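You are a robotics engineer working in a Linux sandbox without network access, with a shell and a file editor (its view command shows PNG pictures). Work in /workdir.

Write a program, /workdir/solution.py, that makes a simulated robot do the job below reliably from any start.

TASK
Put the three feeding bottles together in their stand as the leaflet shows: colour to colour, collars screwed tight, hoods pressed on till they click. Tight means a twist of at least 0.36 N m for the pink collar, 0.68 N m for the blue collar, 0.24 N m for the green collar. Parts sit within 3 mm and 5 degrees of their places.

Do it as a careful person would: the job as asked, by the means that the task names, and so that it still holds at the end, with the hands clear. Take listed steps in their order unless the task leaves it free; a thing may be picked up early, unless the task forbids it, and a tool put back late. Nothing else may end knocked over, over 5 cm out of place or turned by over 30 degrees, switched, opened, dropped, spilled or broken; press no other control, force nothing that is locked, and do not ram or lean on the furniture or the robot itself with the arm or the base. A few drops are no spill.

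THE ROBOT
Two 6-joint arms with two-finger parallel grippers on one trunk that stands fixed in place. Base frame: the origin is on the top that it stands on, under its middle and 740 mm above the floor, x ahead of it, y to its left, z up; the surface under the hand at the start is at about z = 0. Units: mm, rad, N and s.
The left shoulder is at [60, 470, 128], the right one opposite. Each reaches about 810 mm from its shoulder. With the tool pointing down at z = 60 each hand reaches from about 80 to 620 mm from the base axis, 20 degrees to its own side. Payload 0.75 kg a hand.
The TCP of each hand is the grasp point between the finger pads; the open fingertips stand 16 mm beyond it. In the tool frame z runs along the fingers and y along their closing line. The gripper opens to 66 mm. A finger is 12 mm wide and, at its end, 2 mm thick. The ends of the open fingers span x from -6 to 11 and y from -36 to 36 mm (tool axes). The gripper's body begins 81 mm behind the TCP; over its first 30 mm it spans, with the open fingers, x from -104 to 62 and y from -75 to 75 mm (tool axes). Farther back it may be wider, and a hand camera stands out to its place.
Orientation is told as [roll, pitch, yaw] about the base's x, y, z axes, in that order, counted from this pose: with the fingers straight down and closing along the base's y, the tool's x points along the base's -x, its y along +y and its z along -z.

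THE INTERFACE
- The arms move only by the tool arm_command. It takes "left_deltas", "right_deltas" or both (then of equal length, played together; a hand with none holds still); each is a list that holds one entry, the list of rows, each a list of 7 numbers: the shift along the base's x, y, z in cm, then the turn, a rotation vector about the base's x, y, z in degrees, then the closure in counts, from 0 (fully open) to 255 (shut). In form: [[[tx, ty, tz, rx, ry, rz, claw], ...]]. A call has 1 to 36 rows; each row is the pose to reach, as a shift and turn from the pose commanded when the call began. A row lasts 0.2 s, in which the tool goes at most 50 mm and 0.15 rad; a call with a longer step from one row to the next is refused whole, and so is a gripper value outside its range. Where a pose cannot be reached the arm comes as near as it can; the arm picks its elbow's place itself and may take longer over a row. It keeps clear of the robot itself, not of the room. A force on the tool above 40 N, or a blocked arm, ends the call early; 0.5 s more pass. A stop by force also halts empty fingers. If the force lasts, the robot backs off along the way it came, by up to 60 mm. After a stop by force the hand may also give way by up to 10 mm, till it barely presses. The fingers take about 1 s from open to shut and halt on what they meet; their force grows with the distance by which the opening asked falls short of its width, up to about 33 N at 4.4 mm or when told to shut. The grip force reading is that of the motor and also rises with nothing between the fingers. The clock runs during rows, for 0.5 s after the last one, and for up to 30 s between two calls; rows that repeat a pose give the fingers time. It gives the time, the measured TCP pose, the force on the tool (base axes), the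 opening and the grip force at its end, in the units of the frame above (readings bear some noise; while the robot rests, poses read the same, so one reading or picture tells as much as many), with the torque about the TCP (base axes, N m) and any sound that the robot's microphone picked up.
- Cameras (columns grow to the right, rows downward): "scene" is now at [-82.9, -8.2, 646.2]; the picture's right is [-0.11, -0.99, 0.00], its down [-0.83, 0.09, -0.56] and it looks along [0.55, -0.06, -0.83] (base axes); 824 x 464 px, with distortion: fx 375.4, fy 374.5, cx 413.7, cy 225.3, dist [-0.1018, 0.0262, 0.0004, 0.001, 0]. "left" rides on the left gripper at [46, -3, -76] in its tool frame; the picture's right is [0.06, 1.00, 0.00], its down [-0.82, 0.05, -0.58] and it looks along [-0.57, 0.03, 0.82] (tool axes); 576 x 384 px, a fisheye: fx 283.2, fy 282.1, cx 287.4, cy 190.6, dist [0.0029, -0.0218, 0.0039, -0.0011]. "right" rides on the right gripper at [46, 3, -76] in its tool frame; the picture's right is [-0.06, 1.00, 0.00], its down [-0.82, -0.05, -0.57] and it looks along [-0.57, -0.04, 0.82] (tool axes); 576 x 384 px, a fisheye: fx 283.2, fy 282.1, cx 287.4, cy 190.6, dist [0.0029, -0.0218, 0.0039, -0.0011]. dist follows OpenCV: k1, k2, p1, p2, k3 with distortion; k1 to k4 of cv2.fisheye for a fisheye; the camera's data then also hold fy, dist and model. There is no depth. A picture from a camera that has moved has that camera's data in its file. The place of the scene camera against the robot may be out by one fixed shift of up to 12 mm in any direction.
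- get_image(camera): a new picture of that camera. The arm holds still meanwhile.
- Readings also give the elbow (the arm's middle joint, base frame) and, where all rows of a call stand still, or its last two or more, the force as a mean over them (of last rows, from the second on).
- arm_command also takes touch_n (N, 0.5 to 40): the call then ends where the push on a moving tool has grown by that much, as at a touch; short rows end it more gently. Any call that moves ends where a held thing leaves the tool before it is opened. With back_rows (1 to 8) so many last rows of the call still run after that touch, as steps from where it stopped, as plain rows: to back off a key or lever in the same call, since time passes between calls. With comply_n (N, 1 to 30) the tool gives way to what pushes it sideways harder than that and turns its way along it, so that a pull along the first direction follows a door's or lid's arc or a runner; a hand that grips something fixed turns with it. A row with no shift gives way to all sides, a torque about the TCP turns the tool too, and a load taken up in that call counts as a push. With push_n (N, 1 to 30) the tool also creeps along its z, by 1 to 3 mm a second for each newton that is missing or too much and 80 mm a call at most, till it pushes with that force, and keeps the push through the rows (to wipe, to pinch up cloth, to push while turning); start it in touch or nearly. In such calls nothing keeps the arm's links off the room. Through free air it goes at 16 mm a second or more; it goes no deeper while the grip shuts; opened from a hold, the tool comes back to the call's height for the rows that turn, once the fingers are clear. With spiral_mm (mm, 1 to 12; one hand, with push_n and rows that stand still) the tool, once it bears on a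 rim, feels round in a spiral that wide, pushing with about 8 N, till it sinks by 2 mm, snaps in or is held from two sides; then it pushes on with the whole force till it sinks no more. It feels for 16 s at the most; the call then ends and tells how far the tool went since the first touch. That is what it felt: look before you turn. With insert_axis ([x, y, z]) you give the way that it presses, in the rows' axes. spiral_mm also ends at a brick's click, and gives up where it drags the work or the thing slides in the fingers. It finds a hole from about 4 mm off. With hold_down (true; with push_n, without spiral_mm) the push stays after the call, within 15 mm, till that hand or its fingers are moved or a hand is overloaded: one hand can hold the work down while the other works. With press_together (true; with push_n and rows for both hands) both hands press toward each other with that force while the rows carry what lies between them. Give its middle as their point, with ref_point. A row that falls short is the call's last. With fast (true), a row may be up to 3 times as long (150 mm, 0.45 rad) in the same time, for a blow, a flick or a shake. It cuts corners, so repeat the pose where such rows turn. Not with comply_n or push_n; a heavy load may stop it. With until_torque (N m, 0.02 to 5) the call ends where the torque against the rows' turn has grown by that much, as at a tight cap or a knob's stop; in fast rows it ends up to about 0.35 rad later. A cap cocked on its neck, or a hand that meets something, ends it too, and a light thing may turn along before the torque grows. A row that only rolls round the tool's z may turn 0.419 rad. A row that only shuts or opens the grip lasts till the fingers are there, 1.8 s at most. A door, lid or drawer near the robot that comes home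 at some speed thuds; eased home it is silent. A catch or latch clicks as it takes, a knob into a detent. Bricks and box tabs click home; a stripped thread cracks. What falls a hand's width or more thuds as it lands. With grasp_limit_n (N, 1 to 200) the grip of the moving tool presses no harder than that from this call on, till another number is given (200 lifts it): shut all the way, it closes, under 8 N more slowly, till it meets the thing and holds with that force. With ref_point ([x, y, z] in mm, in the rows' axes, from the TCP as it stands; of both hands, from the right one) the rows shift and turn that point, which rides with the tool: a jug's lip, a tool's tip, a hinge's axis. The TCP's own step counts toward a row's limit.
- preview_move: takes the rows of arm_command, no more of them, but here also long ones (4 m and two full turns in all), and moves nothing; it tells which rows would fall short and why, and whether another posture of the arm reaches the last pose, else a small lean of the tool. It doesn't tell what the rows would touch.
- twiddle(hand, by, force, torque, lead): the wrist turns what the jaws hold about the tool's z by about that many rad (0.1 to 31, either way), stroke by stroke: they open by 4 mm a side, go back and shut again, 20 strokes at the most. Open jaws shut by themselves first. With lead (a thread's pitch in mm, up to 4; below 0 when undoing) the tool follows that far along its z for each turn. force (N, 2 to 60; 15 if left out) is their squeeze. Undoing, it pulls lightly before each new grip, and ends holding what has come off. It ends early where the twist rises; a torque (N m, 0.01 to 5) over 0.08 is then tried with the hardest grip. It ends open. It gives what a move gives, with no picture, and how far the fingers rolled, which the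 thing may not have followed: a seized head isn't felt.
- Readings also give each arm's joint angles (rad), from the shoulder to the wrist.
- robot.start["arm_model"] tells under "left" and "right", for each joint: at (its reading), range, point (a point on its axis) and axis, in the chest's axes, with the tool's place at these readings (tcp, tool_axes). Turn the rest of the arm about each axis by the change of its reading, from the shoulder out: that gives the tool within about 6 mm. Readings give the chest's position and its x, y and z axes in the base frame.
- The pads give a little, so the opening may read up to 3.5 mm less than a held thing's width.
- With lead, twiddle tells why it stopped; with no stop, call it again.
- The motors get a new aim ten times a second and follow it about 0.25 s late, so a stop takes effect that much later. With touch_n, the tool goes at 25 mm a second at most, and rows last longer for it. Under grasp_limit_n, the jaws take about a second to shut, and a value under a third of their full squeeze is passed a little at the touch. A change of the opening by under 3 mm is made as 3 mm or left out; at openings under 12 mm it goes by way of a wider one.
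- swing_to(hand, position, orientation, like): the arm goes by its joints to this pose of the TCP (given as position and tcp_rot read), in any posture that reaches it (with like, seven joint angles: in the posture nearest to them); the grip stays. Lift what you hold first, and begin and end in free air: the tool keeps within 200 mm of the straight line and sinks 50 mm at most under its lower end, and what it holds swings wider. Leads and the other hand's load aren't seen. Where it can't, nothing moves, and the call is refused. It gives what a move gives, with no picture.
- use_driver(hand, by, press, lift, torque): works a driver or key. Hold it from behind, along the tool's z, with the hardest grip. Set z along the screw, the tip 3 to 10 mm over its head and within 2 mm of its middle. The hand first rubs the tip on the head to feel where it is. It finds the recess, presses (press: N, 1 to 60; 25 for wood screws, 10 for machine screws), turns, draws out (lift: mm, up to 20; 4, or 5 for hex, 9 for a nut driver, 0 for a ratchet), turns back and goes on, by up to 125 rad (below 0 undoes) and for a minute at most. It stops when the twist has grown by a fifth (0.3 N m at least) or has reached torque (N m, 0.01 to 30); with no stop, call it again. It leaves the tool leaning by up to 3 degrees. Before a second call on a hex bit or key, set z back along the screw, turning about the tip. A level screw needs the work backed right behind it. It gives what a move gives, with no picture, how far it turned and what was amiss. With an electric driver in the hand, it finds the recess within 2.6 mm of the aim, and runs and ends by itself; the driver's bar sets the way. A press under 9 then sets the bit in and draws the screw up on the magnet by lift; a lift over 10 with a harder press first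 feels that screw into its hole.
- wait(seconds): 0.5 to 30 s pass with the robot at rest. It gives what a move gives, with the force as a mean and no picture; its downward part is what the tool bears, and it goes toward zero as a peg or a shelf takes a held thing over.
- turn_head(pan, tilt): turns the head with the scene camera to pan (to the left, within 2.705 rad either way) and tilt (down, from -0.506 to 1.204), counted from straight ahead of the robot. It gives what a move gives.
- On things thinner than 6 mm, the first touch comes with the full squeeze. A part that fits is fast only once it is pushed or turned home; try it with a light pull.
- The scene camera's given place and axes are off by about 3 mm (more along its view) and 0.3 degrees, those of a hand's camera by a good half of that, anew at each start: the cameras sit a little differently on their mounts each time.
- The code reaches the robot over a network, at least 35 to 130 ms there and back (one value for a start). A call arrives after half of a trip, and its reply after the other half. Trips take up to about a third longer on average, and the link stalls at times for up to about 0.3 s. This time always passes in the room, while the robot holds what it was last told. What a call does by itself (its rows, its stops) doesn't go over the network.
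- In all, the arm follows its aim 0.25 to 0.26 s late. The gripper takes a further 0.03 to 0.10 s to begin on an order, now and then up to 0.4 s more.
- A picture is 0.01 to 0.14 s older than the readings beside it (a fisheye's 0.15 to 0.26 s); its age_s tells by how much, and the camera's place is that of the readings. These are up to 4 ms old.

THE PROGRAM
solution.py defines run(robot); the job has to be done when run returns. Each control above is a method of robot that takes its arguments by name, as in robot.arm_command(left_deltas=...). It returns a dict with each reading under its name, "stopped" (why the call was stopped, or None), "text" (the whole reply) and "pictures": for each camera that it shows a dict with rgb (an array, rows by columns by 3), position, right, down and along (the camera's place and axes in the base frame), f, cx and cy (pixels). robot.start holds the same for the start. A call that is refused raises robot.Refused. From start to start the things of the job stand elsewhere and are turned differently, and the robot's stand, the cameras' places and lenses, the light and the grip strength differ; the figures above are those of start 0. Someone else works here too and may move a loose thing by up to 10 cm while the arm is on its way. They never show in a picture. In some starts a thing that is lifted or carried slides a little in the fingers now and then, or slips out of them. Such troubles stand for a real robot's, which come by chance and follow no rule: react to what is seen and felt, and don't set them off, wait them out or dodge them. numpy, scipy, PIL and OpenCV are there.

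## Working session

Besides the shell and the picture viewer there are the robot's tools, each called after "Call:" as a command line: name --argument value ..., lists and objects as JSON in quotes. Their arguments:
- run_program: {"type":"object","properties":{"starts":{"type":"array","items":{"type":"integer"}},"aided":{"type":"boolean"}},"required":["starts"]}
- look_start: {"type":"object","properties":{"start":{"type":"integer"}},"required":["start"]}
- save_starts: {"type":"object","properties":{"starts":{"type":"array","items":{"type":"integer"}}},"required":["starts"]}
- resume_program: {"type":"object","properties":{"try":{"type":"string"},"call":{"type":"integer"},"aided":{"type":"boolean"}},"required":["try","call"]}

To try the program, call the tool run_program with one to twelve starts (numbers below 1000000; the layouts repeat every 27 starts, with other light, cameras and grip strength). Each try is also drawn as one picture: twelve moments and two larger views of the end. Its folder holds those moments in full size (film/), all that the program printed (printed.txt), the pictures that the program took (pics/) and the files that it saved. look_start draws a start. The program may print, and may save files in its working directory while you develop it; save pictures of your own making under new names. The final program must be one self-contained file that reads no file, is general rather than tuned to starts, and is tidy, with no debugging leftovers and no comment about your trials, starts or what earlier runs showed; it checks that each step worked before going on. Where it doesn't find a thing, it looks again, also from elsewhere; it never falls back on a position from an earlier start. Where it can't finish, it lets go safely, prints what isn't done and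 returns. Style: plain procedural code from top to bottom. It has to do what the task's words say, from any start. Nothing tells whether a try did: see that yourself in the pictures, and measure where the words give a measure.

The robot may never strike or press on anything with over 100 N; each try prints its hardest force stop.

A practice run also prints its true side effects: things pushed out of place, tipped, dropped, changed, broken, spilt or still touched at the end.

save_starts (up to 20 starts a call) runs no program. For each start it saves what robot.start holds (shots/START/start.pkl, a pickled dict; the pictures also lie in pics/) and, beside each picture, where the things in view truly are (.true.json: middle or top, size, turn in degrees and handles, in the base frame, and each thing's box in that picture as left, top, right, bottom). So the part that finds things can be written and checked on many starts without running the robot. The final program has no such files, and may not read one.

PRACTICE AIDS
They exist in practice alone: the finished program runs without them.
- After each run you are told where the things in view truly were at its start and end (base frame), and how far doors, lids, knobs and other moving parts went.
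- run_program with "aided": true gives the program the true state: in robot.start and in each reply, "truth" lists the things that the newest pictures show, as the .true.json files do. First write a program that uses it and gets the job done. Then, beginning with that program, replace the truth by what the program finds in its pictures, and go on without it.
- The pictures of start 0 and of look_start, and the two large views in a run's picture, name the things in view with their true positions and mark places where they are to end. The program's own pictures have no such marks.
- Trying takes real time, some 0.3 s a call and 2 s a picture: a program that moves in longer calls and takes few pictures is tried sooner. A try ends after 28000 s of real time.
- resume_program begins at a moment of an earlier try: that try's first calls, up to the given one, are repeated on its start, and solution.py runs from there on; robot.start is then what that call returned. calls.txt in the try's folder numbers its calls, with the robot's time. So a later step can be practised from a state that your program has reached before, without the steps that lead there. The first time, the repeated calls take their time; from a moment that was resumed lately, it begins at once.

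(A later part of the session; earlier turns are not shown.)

```bash
cd /workdir; cat src/p7*; cat t66.py; cat t67.py; cat clean.py
```

```text
# ---------------------------------------------------------------- the job

TIME_ALLOWED = 1800     # s
NOT_FOUND = []          # what was still missing after the last look around


def look_around(robot):
    """Looks for what is missing, with the head and then from place after place with the hands."""
    for hand in HANDS:
        park(robot, hand)
    views = [take_view(robot, camera) for camera in ("scene",) + HANDS]
    seek(views)
    for i, hand in product((4, 7, 2, 5, 1, 0, 3, 6), HANDS):
        pose = mirrored(hand, SURVEY[i])
        if missing() and travel_gaps(hand, inverse(ARM[hand], *pose)) > 15:
            travel(robot, hand, *pose)
            views = views[:1] + views[-2:] + [take_view(robot, hand)]
            seek(views[::-1])
    NOT_FOUND[:] = missing()


def put_back(robot, hand):
    """Sets down what a hand holds, where it came from or at another free place; or notes that it has slipped out."""
    held = [thing for thing, _, _ in HELD[hand]]
    part, kind = held[0], held[0]["kind"]
    set_grip(robot, hand, 255, SQUEEZE[kind])
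    if opening_now(hand) < 0.4 * WIDTH[kind]:
        HELD[hand] = []
        part.pop("squash", None)
        forget(*held)
        READING.update(robot.wait(seconds=2))
        return
    if travel_gaps(hand, joints_now(hand)) < 5:
        lift(robot, hand, LIFT[kind] - 10)
    if kind == "ring":
        travel(robot, hand, part["from"][0] + LIFT[kind] * UP, part["from"][1])
        return set_stand_down(robot, hand, *part["from"])
    track_held(hand)
    check_hold(hand, take_view(robot, hand))
    lying = postures(kind, True)[2::3]
    for axes in ([UP], [unit(UP + 0.16 * axis) for axis in lying], lying):
        for place in [part["from"]] + free_places(part, rings(), axes, [hand]):
            if is_vacant(place) and placing_pose(hand, place, *HELD[hand][0]):
                return put_down(robot, hand, place)


def recover(robot, hand):
    """Frees a hand after a setback; what can't be put back is let down as far as there is room."""
    for _ in range(3):
        if HELD[hand]:
            attempt(robot, put_back, hand)
    if HELD[hand]:
        tcp, axes = pose_now(hand)
        path = line_to(hand, tcp * [1, 1, 0], axes, 2)
        free = np.cumprod(travel_gaps(hand, path) > 0).sum()
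        drive(robot, {hand: with_lead(hand, paced(hand, path[:max(free, 2)], 8))})
        forget(*[thing for thing, _, _ in HELD[hand]])
    if CLAW[hand] > 0 or travel_gaps(hand, joints_now(hand)) < 5:
        let_go(robot, hand, min(opening_now(hand) + 20, 66))


def attempt(robot, step, *arguments):
    """Carries out a step; whether it went without a setback."""
    try:
        step(robot, *arguments)
        return True
    except Exception as setback:
        print("Setback:", setback)
        return False


def persist(robot, step, *arguments):
    """Carries out a step once all things have been looked for, and tries again after setbacks."""
    for _ in range(7):
        if READING["clock"] > TIME_ALLOWED:
            return
        searched = missing() == NOT_FOUND or attempt(robot, look_around)
        if searched and (len(rings()) < 3 or attempt(robot, step, *arguments)):
            return
        for hand in sorted(HANDS, key=lambda h: -pose_now(h)[0][2]):
            attempt(robot, recover, hand)


def grips_on(part, things):
    return sum(np.count_nonzero(grip_table(hand, part, things)) for hand in HANDS)


def allow_for(part):
    """Notes whether a part can be had only by an awkward grip; failing that too, the hand may brush the cloth."""
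    fixed = without(THINGS, loose_parts())
    part["awkward"] = not grips_on(dict(part, awkward=False), fixed)
    if not grips_on(part, fixed) and "brushed" not in ROOM and cylinder_distances(middle_of(part), obstacles([])) < 90:
        ROOM.update(brushed=True, cloth=[[*row[:6], 0.75 * row[6], row[7]] for row in ROOM["cloth"]])
        allow_for(part)


def move_aside(robot, part, stand):
    """Moves a part, or else a neighbour that hems it in, to a place where it can wait; whether it could."""
    allow_for(part)
    if not grips_on(part, without(THINGS, loose_parts())):
        return False
    nearest = sorted(without(loose_parts(), [part]), key=lambda t: np.linalg.norm(middle_of(t) - middle_of(part)))[:3]
    hemming = [(t,) for t in nearest if grips_on(part, without(THINGS, [t])) > 1.5 * grips_on(part, THINGS)]
    nearer = [(part, False, False)] * (not part.get("moves"))
    for thing, *manner in [(part,)] + hemming + nearer + [(part, True)] + [(t,) for t in nearest[:2]]:
        place = waiting_place(thing, stand, *manner) if thing.get("moves", 0) < 3 else None
        if place:
            thing["moves"] = thing.get("moves", 0) + 1
            transfer(robot, thing, place)
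            return True
    return False


def set_up_stand(robot):
    """Puts the empty stand where both hands can work on all three bottles, and clears its surroundings."""
    if any(thing["ring"] for thing in THINGS):
        return
    fit = fit_for_work(rings(), 0.6 if rings()[0].get("carried") else 1)
    goal = None if fit else best_stand_place(1) or best_stand_place(0.6)
    if goal:
        for part in loose_parts():
            if in_the_way(part, goal):
                move_aside(robot, part, goal)
        if any(off_stand(hull_points(part), goal).min() < 55 for part in loose_parts()):
            raise Setback("the stand's new place isn't clear")
        carry_stand(robot, goal)
        if not fit_for_work(rings(), 0.6):
            raise Setback("the stand doesn't stand well")
    for part in loose_parts():
        if in_the_way(part, rings()):
            move_aside(robot, part, rings())


def part_for(seat):
    """The loose part that had best go to a seat; the teats are shared out among the bottles that lack one."""
    parts = [t for t in loose_parts() if name_of(t) == name_of(seat)]
    if len(parts) < 2:
        return parts[0] if parts else None
    seats = [seat] + [seat_of("teat", ring) for ring in rings()
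                      if ring["colour"] != seat["ring"] and len(stack_of(ring["colour"])) < 2]
    worth = [[np.log1p(best_link(part, s, THINGS)[0]) + 9 * is_over(part, s) for part in parts] for s in seats[:len(parts)]]
    part = parts[linear_sum_assignment(worth, maximize=True)[1][0]]
    part["for"] = seat["ring"]
    return part


def seat_part(robot, kind, colour):
    """Puts the part of a kind into its seat over the ring of a colour, if it is that part's turn there."""
    stack = stack_of(colour)
    if len(stack) != PARTS.index(kind) or (kind == "hood" and not stack[2].get("tight")):
        return
    for _ in range(4):
        seat = seat_of(kind, ring_of(colour))
        part = part_for(seat)
        if part and best_link(part, seat, THINGS)[0] > 0:
            return transfer(robot, part, seat)
        if not part or not move_aside(robot, part, rings()):
            return


def tighten(robot, colour):
    """Screws a collar tight, after moving aside any part that would be in the hands' way."""
    stack, ring = stack_of(colour), ring_of(colour)
    if len(stack) != 3 or stack[2].get("tight"):
        return
    plan, unhindered = screw_plan(ring, THINGS), screw_plan(ring, without(THINGS, loose_parts()))
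    if unhindered and (not plan or plan["hold_merit"] < 0.5 * unhindered["hold_merit"]):
        wrist = ring["foot"] - 120 * unhindered["hold_axes"][:, 2]
        if move_aside(robot, min(loose_parts(), key=lambda t: np.linalg.norm(middle_of(t) - wrist)), rings()):
            plan = screw_plan(ring, THINGS)
    if not plan:
        raise Setback(f"no room to screw the {colour} collar")
    screw_collar(robot, ring, plan)


def click_hood(robot, colour):
    stack = stack_of(colour)
    if len(stack) == 4 and not stack[3].get("clicked") and stack[3].get("presses", 0) < 3:
        press_hood(robot, stack[3])


def inspect(robot):
    """Looks whether all that has been put together is still in its place."""
    for hand in HANDS:
        park(robot, hand)
    views = look(robot, "left")
    for colour in COLOURS:
        check_stack(colour, views)


def left_to_do():
    undone = []
    for colour in COLOURS:
        stack = stack_of(colour)
        undone += [f"the {kind} of the {colour} bottle isn't in place" for kind in PARTS[len(stack):]]
        undone += [f"the {name_of(t)} isn't {state}" for t in stack
                   for kind, state in (("collar", "tight"), ("hood", "clicked")) if t["kind"] == kind and not t.get(state)]
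    return undone


def assemble(robot):
    """Goes through the leaflet's steps, and once more for whatever is then still undone."""
    persist(robot, set_up_stand)
    for _ in range(2):
        for kind, _, colour in product(PARTS[:3], range(2), COLOURS):
            persist(robot, seat_part, kind, colour)
        for colour in COLOURS:
            persist(robot, tighten, colour)
        for _, colour in product(range(2), COLOURS):
            persist(robot, seat_part, "hood", colour)
            persist(robot, click_hood, colour)
        persist(robot, inspect)
        if not left_to_do():
            break
        if missing():
            NOT_FOUND.clear()
    for hand in HANDS * 2:
        attempt(robot, park, hand)


def run(robot):
    if attempt(robot, survey):
        assemble(robot)
    for undone in left_to_do():
        print("Not done:", undone)
import sys; sys.argv=['x','teat']+sys.argv[1:]
from t64 import *
def variant(subs):
    G={}
    src=''.join(open(f).read() for f in sorted(glob.glob('/workdir/src/p[0-9]*.py')))
    for a,b in subs:
        assert a in src,a
        src=src.replace(a,b)
    exec(src,G)
    class M: pass
    m=M(); m.__dict__=G; return m
FLOOR=lambda k:("    t = t[4:-4]\n","    if 'squash' in thing: drop = np.maximum(drop, %s * share[:, :-8])\n    t = t[4:-4]\n"%k)
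SPREAD=lambda k:("[2.2, 0.7, 2.2, 0.7, 2.5, 0.7]",k)
SAT=lambda a,b:("(g - b, -0.02, 0.14)","(g - b, %s, %s)"%(a,b))
REACH=("[dict(v) for v in views], (4, 3, 2))","[dict(v) for v in views], (6, 4, 3, 2))")
VAR={'base':[],'floor.3':[FLOOR(.3)],'floor.5':[FLOOR(.5)],'spread':[SPREAD("[2.2, 1, 2.2, 2.5, 2.5, 2.5]")],'spread4':[SPREAD("[2.2, 1.2, 2.2, 4, 5, 4]")],'sat':[SAT(0.0,0.22)],
 'reach':[REACH],'all':[FLOOR(.4),SPREAD("[2.2, 1.2, 2.2, 4, 5, 4]"),REACH],'f+s':[FLOOR(.4),SPREAD("[2.2, 1.2, 2.2, 4, 5, 4]")]}
if __name__=='__main__':
  C=pickle.load(open(CACHE,'rb'))
  for name in sys.argv[2:]:
    m=variant(VAR[name]); R=[]
    for case in C:
        r=evaluate(m,case)
        if r and r['btilt']<2: R.append([np.linalg.norm(r['err'][:2]),abs(r['err'][2]),abs(r['lean']-r['tilt']),r['sup'][0],r['sup'][2],r['true'][2]<20])
    R=np.array(R); out='%-8s'%name
    for low in (0,1):
        X=R[R[:,5]==low]; out+=' | xy %.2f z %.2f lean %.2f'%tuple(np.sqrt(np.mean(X[:,:3]**2,0)))+' max %.1f %.1f %.0f'%tuple(X[:,:3].max(0))+' sup %.2f %.2f'%tuple(X[:,3:5].mean(0))
    print(out,flush=True)
import sys
import clean, t66
from t66 import *
from clean import open_run,put_stand,view
ENOUGH=lambda k:("if score > 0.62:","if score > %s:"%k)
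VAR['all+e']=VAR['all']+[ENOUGH(0.88)]; VAR['e']=[ENOUGH(0.88)]; VAR['all+sat']=VAR['all']+[SAT(0,.22)]
for name in sys.argv[2:]:
    clean.fresh=lambda:variant(VAR[name]); print(name)
    m,F=open_run('/workdir/runs/025_start337')
    put_stand(m,{'pink':(531,-56),'blue':(451,-87),'green':(372,-118)},{'pink':1,'blue':1,'green':1})
    teat=max([t for t in m.THINGS if t['kind']=='teat'],key=lambda t:t['foot'][1]); ims=[]
    for n in (281,288,295,301,306,313,320,328):
        W={'left':22}; V=[view(m,F,n+k,W) for k in range(3)]; tcp,A=m.pose_now('left')
        if n==281: teat.update(axis=m.UP,foot=tcp+A@m.GRIP_POINT-23.5*m.UP); m.hold('left',[teat])
        take=m.take_view; it=iter(V); m.take_view=lambda r,c:next(it)
        seat=m.sight(None,'left',m.seat_of('teat',m.ring_of('pink'))); m.take_view=take
        print(n,'off',teat['foot']-seat['foot'],'lean',teat['axis'][:2]*57.3,'in tool',m.HELD['left'][0][1],m.HELD['left'][0][2]*57.3,' '.join('%.2f'%m.support([teat],[u])[0] for u in V))
        ims+=[crop(m,V[0],teat,300),crop(m,V[2],teat,300)]
cv2.imwrite('v/a.png',np.vstack([np.hstack(ims[i:i+4]) for i in range(0,16,4)])[...,::-1])
"""Views of a clean run, rebuilt from its pictures."""
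from lib import *
from scipy.spatial.transform import Rotation
def files(d):
    return sorted([(int(os.path.basename(f).split('_')[0])-1,os.path.basename(f).split('_')[1][:-4],f) for f in glob.glob(d+'/pics/*.png')])
def pic(f):
    j=json.load(open(f[:-4]+'.json')); j['rgb']=cv2.imread(f)[...,::-1]; j.setdefault('model','pinhole'); return j
def set_hand(m,h,j,w=66):
    p,R=m.told_pose(j); A=R@m.MOUNT[h][1].T; tcp=p-A@m.MOUNT[h][0]; q=m.inverse(m.AS_READ[h],tcp,A)
    m.READING.update({h+'_position':tcp,h+'_tcp_rot':Rotation.from_matrix(A@m.FINGERS_DOWN).as_euler('xyz'),h+'_joint angles':np.insert(q,2,0),h+'_width':w})
def view(m,F,n,widths={}):
    for h in m.HANDS:
        k=min((x for x in F if x[1]==h),key=lambda x:abs(x[0]-n)); set_hand(m,h,json.load(open(k[2][:-4]+'.json')),widths.get(h,66))
    k=[x for x in F if x[0]==n][0]; v=m.take_view(One({'pictures':{k[1]:pic(k[2])}}),k[1]); v['i']=n; return v
def open_run(d):
    m=fresh(); F=files(d); m.MOUNT.update(pickle.load(open(sorted(glob.glob('/workdir/runs/024_start54/ck*.pkl'))[0],'rb'))['MOUNT'])
    c='/tmp/clean_'+os.path.basename(d)+'.pkl'
    if not os.path.exists(c):
        V=[view(m,F,x[0]) for x in [x for x in F if x[0]>=0][:20]]
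        m.calibrate(V); pickle.dump((m.ERRORS,m.THINGS,m.ROOM,m.GAINS),open(c,'wb'))
        m=fresh(); m.MOUNT.update(pickle.load(open(sorted(glob.glob('/workdir/runs/024_start54/ck*.pkl'))[0],'rb'))['MOUNT'])
    E,T,R,G=pickle.load(open(c,'rb')); m.correct_cameras(E,[]); m.THINGS[:]=T; m.ROOM.update(R); m.GAINS.update(G)
    return m,F
def put_stand(m,centres,upto):
    for col,c in centres.items():
        r=[t for t in m.THINGS if t['kind']=='ring' and t['colour']==col][0]; r['foot']=np.array([*c,18.])
        for kind in m.PARTS[:upto[col]]:
            old=[t for t in m.THINGS if t['kind']==kind and not t['ring'] and t['colour'] in (col,'latex')][0]; old.update(m.seat_of(kind,r))
```

```bash
cd /workdir; cat t57.py; cat t68.py; cat tp.py; sed -n 1,200p tracer.py; ls runs
```

```text
import sys,re,glob
import numpy as np
# insertion attempts per part, and durations
for d in sorted(glob.glob('runs/%s_start*'%sys.argv[1])):
    L=open(d+'/out.txt').read().split('\n'); rows=[]
    for l in L:
        q=re.search(r'(\d+) +put_in +(\w+) <(\w+) (\w+)',l)
        if q: rows.append([q.group(4),0,int(q.group(1)),0])
        if rows and not rows[-1][3]:
            if 'seat_seen' in l: rows[-1][1]+=1
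            q=re.search(r'(\d+) +check_seated',l)
            if q: rows[-1][3]=int(q.group(1))
    print(d[-2:],' '.join('%s%d'%(k[0],n-2) for k,n,a,b in rows if k!='hood'),'| aside',sum('move_aside' in l for l in L),'find_again',sum('find_again' in l for l in L),'look_around',sum('look_around ->' in l for l in L))
from lib import *
import re
np.set_printoptions(precision=1,suppress=True,linewidth=200,floatmode='fixed')
vec=lambda s:np.array(s.split(),float)
rows=[]
for d in sorted(glob.glob('runs/024_start*')+glob.glob('runs/022_start*')):
    m=fresh(); L=open(d+'/out.txt').read().split('\n'); LOG=load(d); kind=None; miss=None; att=0
    for l in L:
        q=re.search(r'put_(in|down) +(\w+) <(\w+) (\w+) \[([^\]]*)\]',l)
        if q: kind=q.group(4) if q.group(1)=='in' else None; hand=q.group(2); seat=vec(q.group(5)); att=0
        q=re.search(r'(\d+) +\d+ +settle -> \[([^\]]*)\]',l)
        if q: miss=vec(q.group(2)); n0=int(q.group(1))
        q=re.search(r'(\d+) +\d+ +lower -> (\S+) \(aim (\S+)\) off \[([^\]]*)\] F \[([^\]]*)\]',l)
        if q and kind and miss is not None:
            out=m.unit((seat-m.ARM[hand]['shoulder'])[:2]); dr=vec(q.group(4))+miss[:2]; n=int(q.group(1))
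            Q=[]
            for k in (n0,n): m.READING.update(LOG[k][2]); Q.append(m.joints_now(hand))
            p,A=m.forward(m.AS_READ[hand],Q[0])[:2]; want=m.inverse(m.AS_READ[hand],p-[0,0,13-miss[2]],A)-Q[0]
            rows.append((kind,att,float(q.group(2))-float(q.group(3)),dr@out,np.cross(out,dr),vec(q.group(5))[2],m.lean_of(-A[:,2]),Q[0][2],want*1000,(Q[1]-Q[0])*1000)); miss=None; att+=1
for kind in ('bottle','collar','teat'):
    X=np.array([r[2:7] for r in rows if r[0]==kind]); print(kind,len(X),'height miss, outward, sideways, Fz, tilt: mean',X.mean(0),'sd',X.std(0))
for r in sorted([r for r in rows if r[0]=='teat'],key=lambda r:-r[3])[::3]: print('att %d h %.1f out %.1f side %.1f Fz %.1f tilt %.0f elbow %.2f'%r[1:8],'want',r[8][1:5],'got',r[9][1:5])
from lib import *
np.set_printoptions(precision=0,suppress=True,linewidth=200)
for s in [int(a) for a in sys.argv[1:]] or range(27):
    m=fresh('5'); T=start_truth(s); m.THINGS[:]=true_things(m,T); m.ROOM.update(true_room(m,T)); t0=time.process_time()
    st=m.best_stand_place(1)
    if st is None: print(s,'NO PLACE'); continue
    d=st[2]['foot']-st[0]['foot']; print(s,st[1]['foot'][:2],round(np.degrees(np.arctan2(d[1],d[0]))),'t %.0f'%(time.process_time()-t0),end=' ')
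    for t in m.loose_parts():
      if m.in_the_way(t,st):
        p=m.waiting_place(t,st) or m.waiting_place(t,st,True); print('|',m.name_of(t),m.middle_of(t)[:2],round(m.lean_of(t['axis'])),'->',None if p is None else '%s %d'%(p['foot'][:2],round(m.lean_of(p['axis']))),end=' ')
        if p: t.update(p)
    L=m.stand_link(st); print('link %.0f'%L[0],L[1],*['%s%d/%d/%d'%(p['turner'][0],p['tilt'],p['stroke'],p['hold_merit']) if p else None for p in [m.screw_plan(r,m.filled(st)+[t for t in m.THINGS if t['kind']=='hood']) for r in st]],flush=True)
"""Development only: logs calls and steps of the program, with comparison to the truth when aided."""
import sys,os,pickle,time,traceback,numpy as np
np.set_printoptions(precision=1,suppress=True,linewidth=200,floatmode='fixed')
STATE='THINGS ROOM ERRORS GAINS MOUNT COMMAND CLAW SLIDING TRIM HELD READING ADRIFT NOT_FOUND CHANCE MISFIRES'.split()
KNOWN={'stops so far','stopped','text','clock','truth','pictures','arm_model','heard','chest position','chest axes','head pan, tilt'}
VARIANTS=[]
class Rec:
    def __init__(s,robot,n=0):
        s.r=robot; s.start=robot.start; s.Refused=robot.Refused; s.n=n; s.f=open('log.pkl','wb'); s.truth={}; s.clock=0
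        pickle.dump(('start',{},robot.start,n),s.f)
    def __getattr__(s,name):
        def f(**k):
            s.n+=1
            try: r=getattr(s.r,name)(**k)
            except s.Refused as e:
                pickle.dump((name,k,{'refused':str(e)},s.n),s.f); print('      ? %d refused %s %s'%(s.n,name,str(e)[:200])); raise
            odd=[k for k in r if k not in KNOWN and not k.startswith(('stopped in','left_','right_','taken','left joints allow','right joints allow'))]
            if odd or 'out of reach' in r.get('text',''): print('      ? %d %s %s'%(s.n,name,[(k,str(r[k])[:150]) for k in odd]),[l[:200] for l in r.get('text','').split('\n') if 'reach' in l])
            q=dict(r,text=r.get('text','') if r.get('stopped') or r.get('heard') or odd else '',pictures={c:{a:b for a,b in p.items() if a!='rgb'} for c,p in r.get('pictures',{}).items()})
            pickle.dump((name,k,q,s.n),s.f); s.f.flush()
            s.clock=r.get('clock',s.clock)
            if name=='get_image':
                for t in r.get('truth') or []:
                    if 'size' in t: s.truth.setdefault(t['name'],[]); s.truth[t['name']]=[(n,u) for n,u in s.truth[t['name']] if n>s.n-3]+[(s.n,t)]
            if r.get('stopped') or r.get('heard'): print('      ! %d %s | %s'%(s.n,r.get('stopped'),r.get('heard')))
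            return r
        return f
def install(G):
    R={'depth':0}
    def true_of(t,fresh=4):
        r=R['r']
        if t['kind']=='ring':
            c=r.truth.get('bottle stand')
            if not c: return ''
            u=c[-1][1]; d=np.array([np.cos(np.radians(u['yaw'])),np.sin(np.radians(u['yaw'])),0]); k=['pink','blue','green'].index(t['colour'])-1
            return ' err %s'%(t['foot']-(np.array(u['centre'])+85*k*d-[0,0,6]))
        c=[u for n,u in r.truth.get(G['name_of'](t).replace('bottle','feeding bottle'),[]) if n>r.n-fresh]
        if not c: return ''
        m=G['middle_of'](t); u=min(c,key=lambda u:np.linalg.norm(m-u['centre']))
        return ' err %s true z %.0f tilt %s yaw %.0f'%(m-u['centre'],u['centre'][2],u['tilt'],u['yaw'])
    def show(a):
        if isinstance(a,dict) and 'kind' in a: return '<%s %s %.0f°%s>'%(G['name_of'](a),a['foot'],G['lean_of'](a['axis']),' in '+a['ring'] if a['ring'] else '')
        if isinstance(a,dict) and 'turner' in a: return 'plan(%s tilt %d first %.0f stroke %d hold h%d tilt %.0f merit %.0f)'%(a['turner'],a['tilt'],a['first'],a['stroke'],a['hold_height'],G['lean_of'](-a['hold_axes'][:,2]),a['hold_merit'])
        if isinstance(a,np.ndarray) and a.shape==(3,3): return 'axes(tilt %.0f head %.0f)'%(G['lean_of'](-a[:,2]),np.degrees(np.arctan2(-a[0,1],a[1,1])))
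        if isinstance(a,(list,tuple)) and a and isinstance(a[0],dict): return '[views]' if 'rgb' in a[0] else ' '.join(map(show,a))
        if isinstance(a,dict): return '{}'
        if isinstance(a,(float,np.floating)): return '%.2f'%a
        if callable(a) and not isinstance(a,Rec): return a.__name__
        return '' if isinstance(a,Rec) else str(a)
    def say(*a): print('%4d %5.0f'%(R['r'].n,R['r'].clock),' '*R['depth'],*a,flush=True)
    def wrap(name,before=True,after=None):
        f=G.get(name)
        if f is None: return
        def g(*a,**k):
            if before: say(name,*[show(x) for x in a])
            R['depth']+=1; t=time.process_time()
            try: r=f(*a,**k)
            except Exception as e:
                if after and not before: say(name,'X',after(None,*a))
                raise
            finally: R['depth']-=1
            if after:
                s=after(r,*a)
                if s: say(name,'->',s,'(cpu %.0f)'%(time.process_time()-t) if time.process_time()-t>4 else '')
            return r
        g.__name__=name; G[name]=g
    RD=G['READING']
    F=lambda h:'F %s w %.1f'%(np.array(RD[h+'_force']),RD[h+'_width'])
    def all_things(r,*a): return 'missing %s\n'%G['missing']()+'\n'.join('            '+show(t)+true_of(t,99) for t in G['THINGS'])
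    for n in 'transfer carry_stand screw_collar press_hood put_back move_aside pick_up put_down put_in'.split(): wrap(n)
    wrap('calibrate',False,all_things); wrap('look_around',True,all_things)
    wrap('best_stand_place',False,lambda r,d:show(r) if r else 'none')
    wrap('search',False,lambda r,*a:'missing %s'%G['missing']())
    wrap('refit',False,lambda r,p,v:show(p)+true_of(p)+' sup %.2f'%G['support']([p],v[:1])[0])
    wrap('check_hold',False,lambda r,h,v:(lambda p,f,a:'%s in tool %s %s sup %.2f w %.1f'%(show(p)+true_of(p),f,a*57.3,G['support']([p],[v])[0],RD[h+'_width']))(*G['HELD'][h][0]) if G['HELD'][h] else '')
    wrap('settle',False,lambda r,rb,h,*a:'%s %s'%(r,F(h)))
    wrap('lower',False,lambda r,rb,h,g,ht:'%s (aim %.0f) off %s %s'%(show(r),ht,(G['HELD'][h][0][0]['foot']-g['foot'])[:2],F(h)) if G['HELD'][h] else '')
    wrap('wiggle',False,lambda r,rb,h,g,*a:'%s off %s %s'%(show(r),(G['HELD'][h][0][0]['foot']-g['foot'])[:2],F(h)))
    wrap('seat_seen',False,lambda r,p,c,v,*a:'' if r is None else 'off %s lean %.1f seat-nominal %s sup %s%s'%(p['foot']-r['foot'],G['lean_of'](p['axis']),r['foot']-G['seat_of'](p['kind'],G['ring_of'](c))['foot'],' '.join('%.2f/%.1f'%G['support']([p],[u]) for u in v),true_of(p)))
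    wrap('command_anew',False,lambda r,rb,h,q:'%s off %s'%(h,G['pose_now'](h)[0]-G['forward'](G['ARM'][h],q)[0]))
    wrap('watching_joints',False,lambda r,h,*a:'none' if r is None else '' if np.abs(r-G['joints_now'](h)).max()<0.03 else '%s %s %s'%(h,G['forward'](G['ARM'][h],r)[0],show(G['forward'](G['ARM'][h],r)[1])))
    wrap('find_again',False,lambda r,p,v:show(p)+' => '+(show(r)+true_of(r) if r else 'none'))
    wrap('ease',False,lambda r,rb,h,p,t,a:'miss %s turn %.1f %s'%(t-G['point_now'](h,p),np.degrees(np.linalg.norm(G['turn_vector'](a@G['pose_now'](h)[1].T))),F(h)))
    wrap('pressing_pose',False,lambda r,*a:'%s %s'%(r[0],show(r[2])) if r else '')
    drive=G['drive']
    def traced_drive(robot,commands,*a,**k):
        r=drive(robot,commands,*a,**k); f=sys._getframe(1)
        if f.f_code.co_name=='press_hood': h=f.f_locals['hand']; say('push',f.f_locals['push'],'tip',G['point_now'](h,G['FINGER_END'])-f.f_locals['top'],F(h))
        return r
    G['drive']=traced_drive
    hook_on=G['hook_on']; STD={k:G[k] for k in G if k.startswith('HOOK_')}
    def hook_trials(robot,hand,seat,attempt):
        part=G['HELD'][hand][0][0]; variants=[{}]
        if VARIANTS and not part.get('trials'):
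            part['trials']=True; k=R['v']=R.get('v',int(RD['left_position'][0]*10))+1
            variants=[VARIANTS[(k+i)%len(VARIANTS)] for i in range(3)]+[{}]
        for i,v in enumerate(variants):
            G.update(STD); G.update(v); say('hook_on',v,'attempt',attempt); R['depth']+=1
            try: hook_on(robot,hand,seat,attempt+(i%2 if v else 0))
            finally: R['depth']-=1; G.update(STD)
            G['track_held'](hand); say('hooked',v,'height %.1f'%(part['foot'][2]-seat['foot'][2]))
            if G['heard_click']() or i==len(variants)-1: return
            seat=G['sight'](robot,hand,seat)
            if not G['is_lined_up'](part,seat): return
            G['lift'](robot,hand,12)
    G['hook_on']=hook_trials
    attempt=G['attempt']
    def noting(robot,step,*a):
        def f(robot,*a):
            try: step(robot,*a)
            except (G['Setback'],robot.Refused): raise
            except Exception: print('BUG',traceback.format_exc()); raise
        return attempt(robot,f,*a)
    G['attempt']=noting
    G['TIME_ALLOWED']=G.get('LIMIT',1350)
    wrap('close_on',False,lambda r,rb,h,k,s:'%s %s %s'%(h,k,F(h)) if k!='collar' or abs(RD[h+'_width']-54.3)>1 else '')
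    wrap('check_seated',False,lambda r,p,g,v:str(r))
    wrap('follow_stand',False,lambda r,v,s:(lambda x:' '.join(true_of(t) for t in G['rings']()[::2]) if x else '')(R['r'].truth and len(G['rings']())==3 and not any(t['kind']=='ring' for t in G['carried']())))
    def stroke(r,rb,plan,c):
        h=plan['turner']; o=G['OTHER'][h]
        return 'turned %.0f head %.0f/%s own %.2f hold %.2f wary %s z %.1f %s hold %s'%(c['turned'],G['heading_now'](h,plan['first']),show(r),G['twist_on'](h,c),G['twist_on'](o,c),c.get('wary'),(G['pose_now'](h)[0]+G['pose_now'](h)[1]@G['GRIP_POINT'])[2],F(h),F(o))
    wrap('screw_stroke',False,stroke)
    persist=G['persist']
    def checkpointed(robot,step,*a):
        if R.get('saved')!=R['r'].n:
            R['saved']=R['r'].n; RD.pop('pictures',None); pickle.dump({k:G[k] for k in STATE},open('ck%04d.pkl'%R['r'].n,'wb'))
        return persist(robot,step,*a)
    G['persist']=checkpointed
    run=G['run']
    def traced(robot):
        out=sys.stdout; sys.stdout=open('out.txt','w'); n=0
        if os.path.exists('/workdir/resume.txt'):
            path=open('/workdir/resume.txt').read().strip(); n=int(path[-8:-4])
            for k,v in pickle.load(open(path,'rb')).items():
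                if k=='ERRORS': G['correct_cameras'](v,[])
                elif isinstance(v,list): G[k][:]=v
                elif isinstance(v,(dict,set)): G[k].update(v)
                else: G[k]=v
            G['survey']=lambda robot:None
        R['r']=r=Rec(robot,n)
        try: run(r)
        except Exception: traceback.print_exc(file=sys.stdout); print('CRASH',traceback.format_exc().split('\n')[-2],file=out)
        say('END',G['left_to_do']())
        sys.stdout.close(); sys.stdout=out
        print('setbacks',open('out.txt').read().count('Setback:'),'bugs',open('out.txt').read().count('BUG'),'undone',len(G['left_to_do']()))
    G['run']=traced
003_start0
004_start12
005_start21
006_start12
006_start20
006_start39
007_start12
008_start20
009_start12
010_start12
011_start12
012_start12
013_start12
014_start12
015_start12
016_start12
017_start0
017_start12
017_start13
017_start14
017_start15
017_start19
017_start2
017_start23
017_start26
017_start4
017_start5
017_start9
018_start0
018_start12
018_start13
018_start14
018_start15
018_start19
018_start2
018_start23
018_start26
018_start4
018_start5
018_start9
019_start13
019_start40
020_start0
020_start1
020_start2
020_start3
020_start4
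020_start5
020_start6
020_start7
020_start8
020_start9
021_start1
022_start10
022_start11
022_start43
022_start44
022_start45
022_start46
022_start47
022_start48
022_start49
022_start50
022_start51
022_start52
024_start54
024_start58
024_start59
024_start62
024_start65
024_start66
024_start67
024_start68
024_start69
024_start77
024_start79
024_start80
025_start325
025_start326
025_start327
025_start330
025_start331
025_start333
025_start334
025_start337
025_start340
025_start341
025_start342
025_start343
026_start337
```

```bash
cd /workdir; cat fake.py; cat exp_release.py; cat t64.py
```

```text
"""Development only: a crude stand-in for the robot, to exercise the program's logic."""
import sys,os,pickle,importlib.util,numpy as np,cv2
from scipy.spatial.transform import Rotation
from lib import fresh,start_truth,true_things,true_room
RGB={'pink':(225,110,150),'blue':(50,115,200),'green':(70,165,70),'latex':(215,185,125)}
class Fake:
    class Refused(Exception): pass
    def __init__(s,n,trouble=0):
        s.m=m=fresh('5'); s.g=np.random.default_rng(n); T=start_truth(n); s.T=true_things(m,T); m.ROOM.update(true_room(m,T)); s.trouble=trouble
        st=pickle.load(open(f'/workdir/shots/{n%27}/start.pkl','rb')); s.cam=st['pictures']; m.READING.update(st)
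        for h in m.HANDS:
            p,R=m.read_pose(h); cp,cR=m.told_pose(st['pictures'][h]); m.MOUNT[h]=((cp-p)@R,R.T@cR)
        s.err=s.g.normal(size=42)*m.ERROR_SPREAD*0.5; m.correct_cameras(s.err,[])
        s.cmd={h:m.read_pose(h) for h in m.HANDS}; s.q={h:m.inverse(m.AS_READ[h],*s.cmd[h]) for h in m.HANDS}
        s.w={h:66. for h in m.HANDS}; s.claw={h:0 for h in m.HANDS}; s.held={h:None for h in m.HANDS}; s.F={h:np.zeros(3) for h in m.HANDS}; s.tz=0; s.t=0; s.heard=None; s.n=0; s.head=(-0.1,0.98); s.worst={}
        s.start=s.rd(); s.start['pictures']={c:s.get_image(c)['pictures'][c] for c in('scene','left','right')}; s.n=0; os.makedirs('pics',exist_ok=True)
    def rd(s,stopped=None):
        m=s.m; r=dict(stopped=stopped,clock=s.t,pictures={},text='')
        if s.heard: r['heard']=s.heard; s.heard=None
        for h in m.HANDS:
            p,R=m.forward(m.AS_READ[h],s.q[h])[:2]; fix=s.held[h] and s.held[h][0]=='fixed'; tz=s.tz*(1 if s.held[h][1]['kind']=='collar' else -1) if fix else 0
            r.update({h+'_position':list(p.round(1)),h+'_tcp_rot':list(Rotation.from_matrix(R@m.FINGERS_DOWN).as_euler('xyz').round(3)),h+'_joint angles':list(np.insert(s.q[h],2,0).round(3)),
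                h+'_width':s.w[h],h+'_grip_force':0,h+'_force':list(s.F[h]),h+'_ft_torque':[0,0,tz+s.g.normal(0.03,0.02)]})
        return r
    def pose(s,h): return s.m.forward(s.m.ARM[h],s.q[h])[:2]
    def stack(s,c): return s.m.stack_of(c,s.T)
    def rings(s): return [t for t in s.T if t['kind']=='ring']
    def rest_z(s,t):
        """height at which the foot comes to rest here, and the ring"""
        m=s.m
        for r in s.rings() if t['kind']!='ring' else []:
            d=np.linalg.norm((t['foot']-r['foot'])[:2]); st=[u for u in s.stack(r['colour']) if u is not t]
            if d<18 and len(st)==m.PARTS.index(t['kind']):
                z=r['foot'][2]+m.SEAT[t['kind']]; c={'bottle':22,'teat':6,'collar':10.5,'hood':6}[t['kind']]
                if d<2 or t['foot'][2]<z+c-1.5 or (t['kind']=='hood' and d<6.5): return z,r,True
                return z+c,r,False
        return m.floor_at(t['foot'])-m.lowest_point(t['kind'],t['axis'])+10*(t['kind']=='ring'),None,False
    def release(s,h):
        m=s.m; mode,things=s.held[h][:2]; s.held[h]=None; s.tz=0
        if mode=='fixed': return
        for t in things:
            t.pop('squash',None); z,r,inside=s.rest_z(t)
            if t['foot'][2]-z>15:
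                print('FAKE: dropped',m.name_of(t),round(t['foot'][2]-z)); a=s.g.random()*6.3; t['foot']=t['foot']+s.g.normal(0,25,3)
                t['axis']=np.array([np.cos(a),np.sin(a),-0.2*(t['kind']=='teat')]) if t['kind']=='bottle' or (t['kind']!='collar' and s.g.random()<0.5) else m.UP*s.g.choice([1,1,-1]) if t['kind']!='teat' else m.UP; t['axis']=m.unit(t['axis'])
                for _ in range(50):
                    if m.cylinder_distances(m.hull_points(t)*[1,1,0]+[0,0,20],m.obstacles([u for u in s.T if u is not t])).min()>3: break
                    t['foot']=t['foot']+s.g.normal(0,20,3)
                z,r,inside=m.floor_at(t['foot'])-m.lowest_point(t['kind'],t['axis']),None,False
            t['foot']=np.append(t['foot'][:2],z)
            if m.lean_of(t['axis'])<15: t['axis']=m.UP
            if inside: t['ring']=r['colour']; t['foot']=r['foot']+m.SEAT[t['kind']]*m.UP
    def grip(s,h,claw):
        m=s.m; want=66-0.26*claw; p,R=s.pose(h); c=p+R@m.GRIP_POINT; W={'ring':4.5,'bottle':52,'teat':23,'collar':54.3,'hood':53}
        if s.held[h]:
            if want>s.w[h]+2: s.release(h); s.w[h]=want
            return
        if want<s.w[h]:
            for t in sorted(s.T,key=lambda t:-['ring','bottle','teat','collar','hood'].index(t['kind'])):
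                l=(c-t['foot'])@t['axis']; d=c-t['foot']-l*t['axis']; k=t['kind']
                if 2<l<m.HEIGHT[k]-2 and want<W[k] and (abs(np.linalg.norm(d)-30)<9 if k=='ring' else np.linalg.norm(d)<12):
                    s.w[h]=W[k]
                    if t['ring'] and (k!='teat'): s.held[h]=('fixed',t,np.arctan2(-R[0,1],R[1,1])); return
                    t['ring']=None; ts=s.rings() if k=='ring' else [t]
                    if k!='ring': t['foot']=t['foot']+R[:,1]*(d@R[:,1])
                    s.held[h]=('free',ts,[((u['foot']-p)@R,u['axis']@R) for u in ts]); return
        s.w[h]=want
    def go(s,h,p,R,claw):
        m=s.m; qc=m.inverse(m.AS_READ[h],p,R); sag,band=m.joint_lag(h,qc); band=band*(1+s.g.normal(0,0.12,6)); s.q[h]=np.clip(s.q[h],qc-sag-band,qc-sag+band); s.F[h]=np.zeros(3)
        H=s.held[h]; p,R=s.pose(h)
        if H and H[0]=='free':
            t=H[1][0]; was=t['foot']; t['foot']=np.append((p+R@H[2][0][0])[:2],was[2]); z=s.rest_z(t)[0]; pen=z-(p+R@H[2][0][0])[2]
            if pen>0 and was[2]>z-8: p=p+pen*m.UP; s.q[h]=m.inverse(m.ARM[h],p,R); s.F[h]=pen*1.5*m.UP
            if s.trouble and s.g.random()<0.01 and t['kind']!='ring': H[2][0]=(H[2][0][0]-4*m.UP@R,H[2][0][1]); print('FAKE: slid')
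            for u,(f,a) in zip(H[1],H[2]): u['foot']=p+R@f; u['axis']=R@a
            if t['kind']=='teat': t['squash']=np.eye(3)-(1-23/29)*np.outer(R[:,1],R[:,1])
            if s.trouble and s.g.random()<0.004*s.trouble and t['kind']!='ring': print('FAKE: slip'); s.release(h); s.w[h]=0.; s.slipped=True
        elif H:
            t=H[1]; pen=t['foot'][2]+{'collar':11,'hood':15}.get(t['kind'],-99)-(p+R@m.GRIP_POINT)[2]
            if t['kind']=='collar':
                a=np.arctan2(-R[0,1],R[1,1]); t['angle']=t.get('angle',0)+np.degrees((H[2]-a+np.pi)%(2*np.pi)-np.pi); s.held[h]=('fixed',t,a)
                s.tz=0.1+max(t['angle']-760,0)*0.06; t['tz']=max(t.get('tz',0),s.tz); t['foot']=np.append(t['foot'][:2],18+117.5-6*min(t['angle']/760,1))
            if pen>0:
                s.q[h]=m.inverse(m.ARM[h],p+pen*m.UP,R); J=m.jacobian(m.ARM[h],s.q[h])[2]; s.F[h]=pen/np.sum(J*J/m.STIFFNESS)*m.UP
                if t['kind']=='hood' and s.F[h][2]>22 and not t.get('snap'): t['snap']=True; s.heard='snap'
        elif s.w[h]<3:
            for t in s.T:
                tip=p+R@np.array([6.,0,16]); pen=t['foot'][2]+48.5-tip[2]
                if t['kind']=='hood' and t['ring'] and np.linalg.norm((tip-t['foot'])[:2])<13 and 0<pen<90:
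                    s.q[h]=m.inverse(m.ARM[h],p+pen*m.UP,R); J=m.jacobian(m.ARM[h],s.q[h])[2]; s.F[h]=pen/np.sum(J*J/m.STIFFNESS)*m.UP
                    if s.F[h][2]>22 and not t.get('snap'): t['snap']=True; s.heard='snap'
        s.grip(h,claw); s.claw[h]=claw
        if not s.held[h]:
            c,r=m.arm_balls(h,s.q[h],s.w[h]); gp=p+R@m.GRIP_POINT
            for t in s.T:
                if np.linalg.norm(m.middle_of(t)-gp)>45+(t['kind']=='bottle')*60 and (m.cylinder_distances(c,m.obstacles([t])[:len(m.BULK[t['kind']])])-r).min()<-3: print('FAKE: HIT',h,m.name_of(t),s.n)
    def swing_to(s,hand,position,orientation,like): s.n+=1; s.t+=0.8; assert len(like)==7; s.cmd[hand]=(np.array(position),Rotation.from_euler('xyz',orientation).as_matrix()@s.m.FINGERS_DOWN); s.go(hand,*s.cmd[hand],s.claw[hand]); return s.rd()
    def turn_head(s,pan,tilt): s.n+=1; s.head=(pan,tilt); return s.rd()
    def wait(s,seconds): s.n+=1; s.t+=seconds; return s.rd()
    def arm_command(s,**k):
        m=s.m; s.n+=1; rows={h:np.array(k[h+'_deltas'][0]) for h in m.HANDS if h+'_deltas' in k}; stop=None; tz=s.tz; base=dict(s.cmd)
        assert set(k)<={'left_deltas','right_deltas','until_torque','touch_n','grasp_limit_n'} and len({len(a) for a in rows.values()})==1
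        for a in rows.values():
            assert 1<=len(a)<=36 and np.isfinite(a).all() and np.linalg.norm(np.diff(np.vstack([[0,0,0],a[:,:3]]),axis=0),axis=1).max()<5 and 0<=a[:,6].min() and a[:,6].max()<=255
            r=Rotation.from_rotvec(np.vstack([[0,0,0],a[:,3:6]]),degrees=True); assert (r[1:]*r[:-1].inv()).magnitude().max()<0.15
        if s.trouble and len(a)>10 and s.g.random()<0.02*s.trouble:
            loose=[t for t in s.T if not t['ring'] and t['kind']!='ring' and not any(H and H[0]=='free' and H[1][0] is t for H in s.held.values())]
            if loose:
                t=loose[s.g.integers(len(loose))]; u=dict(t,foot=t['foot']+np.append(s.g.uniform(-70,70,2),0))
                if m.on_mat(u['foot'])>30 and m.on_mat(t['foot'])>10 and m.cylinder_distances(m.hull_points(u),m.obstacles([x for x in s.T if x is not t])).min()>8: t['foot']=u['foot']; print('FAKE: moved',m.name_of(t))
        for i in range(len(a)):
            s.t+=0.2
            for h,a in rows.items():
                s.cmd[h]=(base[h][0]+10*a[i,:3],Rotation.from_rotvec(a[i,3:6],degrees=True).as_matrix()@base[h][1]); s.go(h,*s.cmd[h],a[i,6])
                if s.F[h][2]>min(40,k.get('touch_n',99)): stop='force'
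            if 'until_torque' in k and s.tz>max(tz,0.1)+k['until_torque']: stop='torque'
            if s.__dict__.pop('slipped',0): stop='the held thing left the tool'
            if stop:
                for h in m.HANDS: s.cmd[h]=m.forward(m.AS_READ[h],s.q[h]+m.joint_lag(h,s.q[h])[0])[:2]
                break
        s.t+=0.6; return s.rd(stop)
    def truth(s):
        m=s.m; out=[]
        for t in s.T:
            if t['kind']!='ring': out.append(dict(name=m.name_of(t).replace('bottle','feeding bottle'),centre=list(m.middle_of(t)),size=1,yaw=0,tilt=round(m.lean_of(t['axis']))))
        a,b,c=s.rings(); d=c['foot']-a['foot']
        return out+[dict(name='bottle stand',centre=list(b['foot']+[0,0,6]),size=1,yaw=np.degrees(np.arctan2(d[1],d[0])),tilt=0)]
    def get_image(s,camera):
        m=s.m; s.n+=1; s.t+=0.1; pic={k:v for k,v in s.cam[camera].items()}
        if camera=='scene':
            A=m.about(2,s.head[0])@m.about(1,s.head[1])@np.array([[0,-1,0],[0,0,-1],[1,0,0.]]).T; P=np.array([-77.1,0.1,652.6])
        else:
            p,R=m.forward(m.AS_READ[camera],s.q[camera])[:2]; P,A=p+R@m.MOUNT[camera][0],R@m.MOUNT[camera][1]
        pic.update(position=P.round(1),right=A[:,0].round(3),down=A[:,1].round(3),along=A[:,2].round(3)); K=2
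        v=dict(camera=camera,told=(P,A),joints=s.q.get(camera),fisheye=camera!='scene',dist=pic['dist'],focal=K*np.array([pic['f'],pic['fy']]),centre=K*(np.array([pic['cx'],pic['cy']])+.5)-.5); v['place'],v['axes']=m.camera_pose(v,s.err)
        H,W=pic['rgb'].shape[:2]; im=np.full((H*K,W*K,3),(160,158,155),np.uint8); E=v['place']
        def paint(Q,C):
            ok=((Q-E)@v['axes'][:,2]).min(1)>(-30 if v['fisheye'] else 60); X=np.round(m.project(v,Q[ok])*16).astype(np.int32)
            for x,c in zip(X,np.broadcast_to(C,(len(Q),3))[ok].tolist()):
                if np.abs(x).max()<16*4000: cv2.fillConvexPoly(im,x,c,8,4)
        def sheet(c,a,b,C,n=10):
            u=np.linspace(-1,1,n+1); g=c+u[:,None,None]*a+u[None,:,None]*b; paint(np.stack([g[:-1,:-1],g[1:,:-1],g[1:,1:],g[:-1,1:]],2).reshape(-1,4,3),np.array(C))
        c,A_,hf=m.ROOM['mat']; sheet(c+[0,0,8],A_[:,0]*150,A_[:,1]*350,(135,150,165),16)
        c,A_,hf=m.ROOM['easel']; sheet((c+A_@[40,0,0])*[1,1,0]+[0,0,2],A_[:,0]*96,A_[:,1]*210,(35,33,30))
        a,b,c=[r['foot'] for r in s.rings()]; d=m.unit(c-a); sheet(b,d*130,np.cross(m.UP,d)*45,(225,225,222))
        Qs=[];Cs=[]; an=np.arange(33)*np.pi/16; U=np.column_stack([np.cos(an),np.sin(an),0*an])
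        for t in s.T+[dict(kind='hood',colour='o',foot=np.array([r[0],r[1],0]),axis=m.UP,squash=np.diag([3.2,3.2,1.6])) for r in m.ROOM['cloth'][::3]]:
            pr=m.PROFILES[t['kind']]; Fr=m.frame_of(t['axis'])
            for (r0,z0),(r1,z1) in zip(pr,np.roll(pr,-1,0)):
                if r0==r1==0 or (t['kind']=='bottle' and z0!=77): continue
                for f0,f1 in zip(*(lambda u:(u[:-1],u[1:]))(np.linspace(0,1,int(np.hypot(r1-r0,z1-z0)/7)+2))):
                    ring=[(U*(r0+(r1-r0)*f)+m.UP*(z0+(z1-z0)*f))@Fr.T@t.get('squash',np.eye(3))+t['foot'] for f in(f0,f1)]
                    Q=np.stack([ring[0][:-1],ring[0][1:],ring[1][1:],ring[1][:-1]],1); N=m.unit(m.unit(U[:-1]+U[1:])*(z1-z0)-m.UP*(r1-r0))@Fr.T; ok=np.sum(N*(E-Q.mean(1)),1)>0
                    Qs.append(Q[ok]); Cs.append(np.outer(0.85+0.15*N[ok,2],RGB.get(t['colour'],(200,115,35))))
            if t['kind']=='bottle' and (m.middle_of(t)-E)@v['axes'][:,2]>20:
                mk=np.zeros(im.shape[:2],np.uint8)
                for (r0,z0),(r1,z1) in zip(pr[1:-2],pr[2:-1]): cv2.fillConvexPoly(mk,cv2.convexHull(np.round(m.project(v,np.vstack([U*r0+m.UP*z0,U*r1+m.UP*z1])@Fr.T+t['foot'])).astype(np.int32)),1)
                im[mk>0]=np.minimum(im[mk>0].astype(int)+18,255)
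        for h in m.HANDS:
            c,r=m.arm_balls(h,s.q[h],s.w[h])
            if h==camera: c,r=c[:m.ON_FINGERS],r[:m.ON_FINGERS]
            d=m.unit(c-E); a=m.unit(np.cross(d,[0.1,0.2,1]))*r[:,None]*0.9; b=np.cross(d,a); Qs.append(np.stack([c+a,c+b,c-a,c-b],1)); Cs.append(np.full((len(c),3),20))
        Q=np.vstack(Qs); C=np.vstack(Cs); o=np.argsort(-np.linalg.norm(Q.mean(1)-E,axis=1)); paint(Q[o],C[o])
        pic['rgb']=np.clip(cv2.resize(im,(W,H),interpolation=cv2.INTER_AREA)+s.g.normal(0,2,(H,W,3)),0,255).astype(np.uint8)
        if os.path.isdir('pics'): cv2.imwrite('pics/%03d_%s.png'%(s.n+1,camera),pic['rgb'][:,:,::-1])
        return dict(pictures={camera:pic},truth=s.truth(),stopped=None)
if __name__=='__main__':
    for n in map(int,sys.argv[2:]):
        os.system(f'rm -rf /tmp/f{n}'); os.makedirs(f'/tmp/f{n}'); os.chdir(f'/tmp/f{n}'); f=Fake(n,float(sys.argv[1]))
        import tracer; sol=fresh(); sol.LIMIT=9999; tracer.install(sol.__dict__); sol.run(f)
        print(n,'clock %.0f calls %d'%(f.t,f.n),[(len(f.stack(c)),[round(t['tz'],2) for t in f.stack(c) if 'tz' in t],any(t.get('snap') for t in f.stack(c))) for c in f.m.COLOURS],'hits',open('out.txt').read().count('HIT'),flush=True)
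import numpy as np
from scipy.spatial.transform import Rotation
def run(robot):
    r=robot.wait(seconds=0.5)
    def show(tag,r):
        print(tag,np.round(r['left_position'],1),np.round(r['left_tcp_rot'],3),r['left_force'],r['left_width'],[ (t['name'],t['centre'],t['tilt']) for t in robot.get_image(camera='right').get('truth',[]) if 'teat' in t['name'] and t['centre'][2]>100 or 'pink feed' in t['name']])
        robot.get_image(camera='left')
    show('start',r)
    for c in (140,110,77):
        r=robot.arm_command(left_deltas=[[[0,0,0,0,0,0,c]]*3]); show('open %d'%c,r)
    z=Rotation.from_euler('xyz',r['left_tcp_rot']).as_matrix()@[0,0,-1]
    for d in (8,8,8,12,34):
        r=robot.arm_command(left_deltas=[[[*(-z*d/10),0,0,0,77]]*2]); show('back %d'%d,r)
"""held part against its seat: fit versus truth"""
from lib import *
import replay,copy
np.set_printoptions(precision=1,suppress=True,linewidth=200,floatmode='fixed')
kind=sys.argv[1]; CACHE='/tmp/sight_%s.pkl'%kind
def collect():
    out=[]; m=fresh()
    for d in sorted(glob.glob('runs/024_start*')):
        for c in replay.cases(d):
            if 'sight' not in c['by']: continue
            S=pickle.loads(c['state']); H=S['HELD'][c['hand']]
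            if not H or H[0][0]['kind']!=kind or H[0][0]['foot'][2]<110: continue
            V,T=replay.open_case(m,d,c); out.append((d[-2:],c,V,T))
    pickle.dump(out,open(CACHE,'wb'))
def evaluate(m,case):
    s,c,V,T=case; V=[dict(v) for v in V]; replay.set_state(m,pickle.loads(c['state'])); h=c['hand']; part=m.HELD[h][0][0]
    ring=min(m.rings(),key=lambda r:np.linalg.norm((r['foot']-part['foot'])[:2])); it=iter(V); m.take_view=lambda r,cam:next(it)
    seat=m.sight(None,h,m.seat_of(kind,ring))
    u=replay.true_of(m,part,T); b=replay.true_of(m,m.stack_of(ring['colour'])[0],T)
    if not u or not b: return None
    true=np.array(u['centre'],float)-b['centre']-[0,0,m.SEAT[kind]+m.HEIGHT[kind]/2-62.5]
    est=m.middle_of(part)-seat['foot']-[0,0,m.HEIGHT[kind]/2]
    return dict(err=est-true,true=true,lean=m.lean_of(part['axis']),tilt=u['tilt'],btilt=b['tilt'],sup=[m.support([part],[v])[0] for v in V],part=part,V=V,seat=seat,grip=m.lean_of(-m.pose_now(h)[1][:,2]),ok=m.sits_in(part,seat,0))
if __name__=='__main__':
    if not os.path.exists(CACHE): collect()
    m=fresh(); R=[]
    for case in pickle.load(open(CACHE,'rb')):
        try: r=evaluate(m,case)
        except m.Setback as e: print(case[0],case[1]['n'],e); continue
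        if not r or r['btilt']>1: continue
        R.append([np.linalg.norm(r['err'][:2]),abs(r['err'][2]),abs(r['lean']-r['tilt']),r['sup'][0],r['sup'][2],r['true'][2]<20])
        if R[-1][0]>float(sys.argv[2]) or R[-1][2]>2*float(sys.argv[2]): print(case[0],case[1]['n'],'grip %.0f'%r['grip'],'true',r['true'],'err',r['err'],'lean %.0f/%d'%(r['lean'],r['tilt']),'sup %.2f %.2f %.2f'%tuple(r['sup']))
    R=np.array(R)
    for low in (0,1):
        X=R[R[:,5]==low]; print('low' if low else 'high',len(X),'rms xy %.2f z %.2f lean %.2f'%tuple(np.sqrt(np.mean(X[:,:3]**2,0))),'sup %.2f %.2f'%tuple(X[:,3:5].mean(0)))
```

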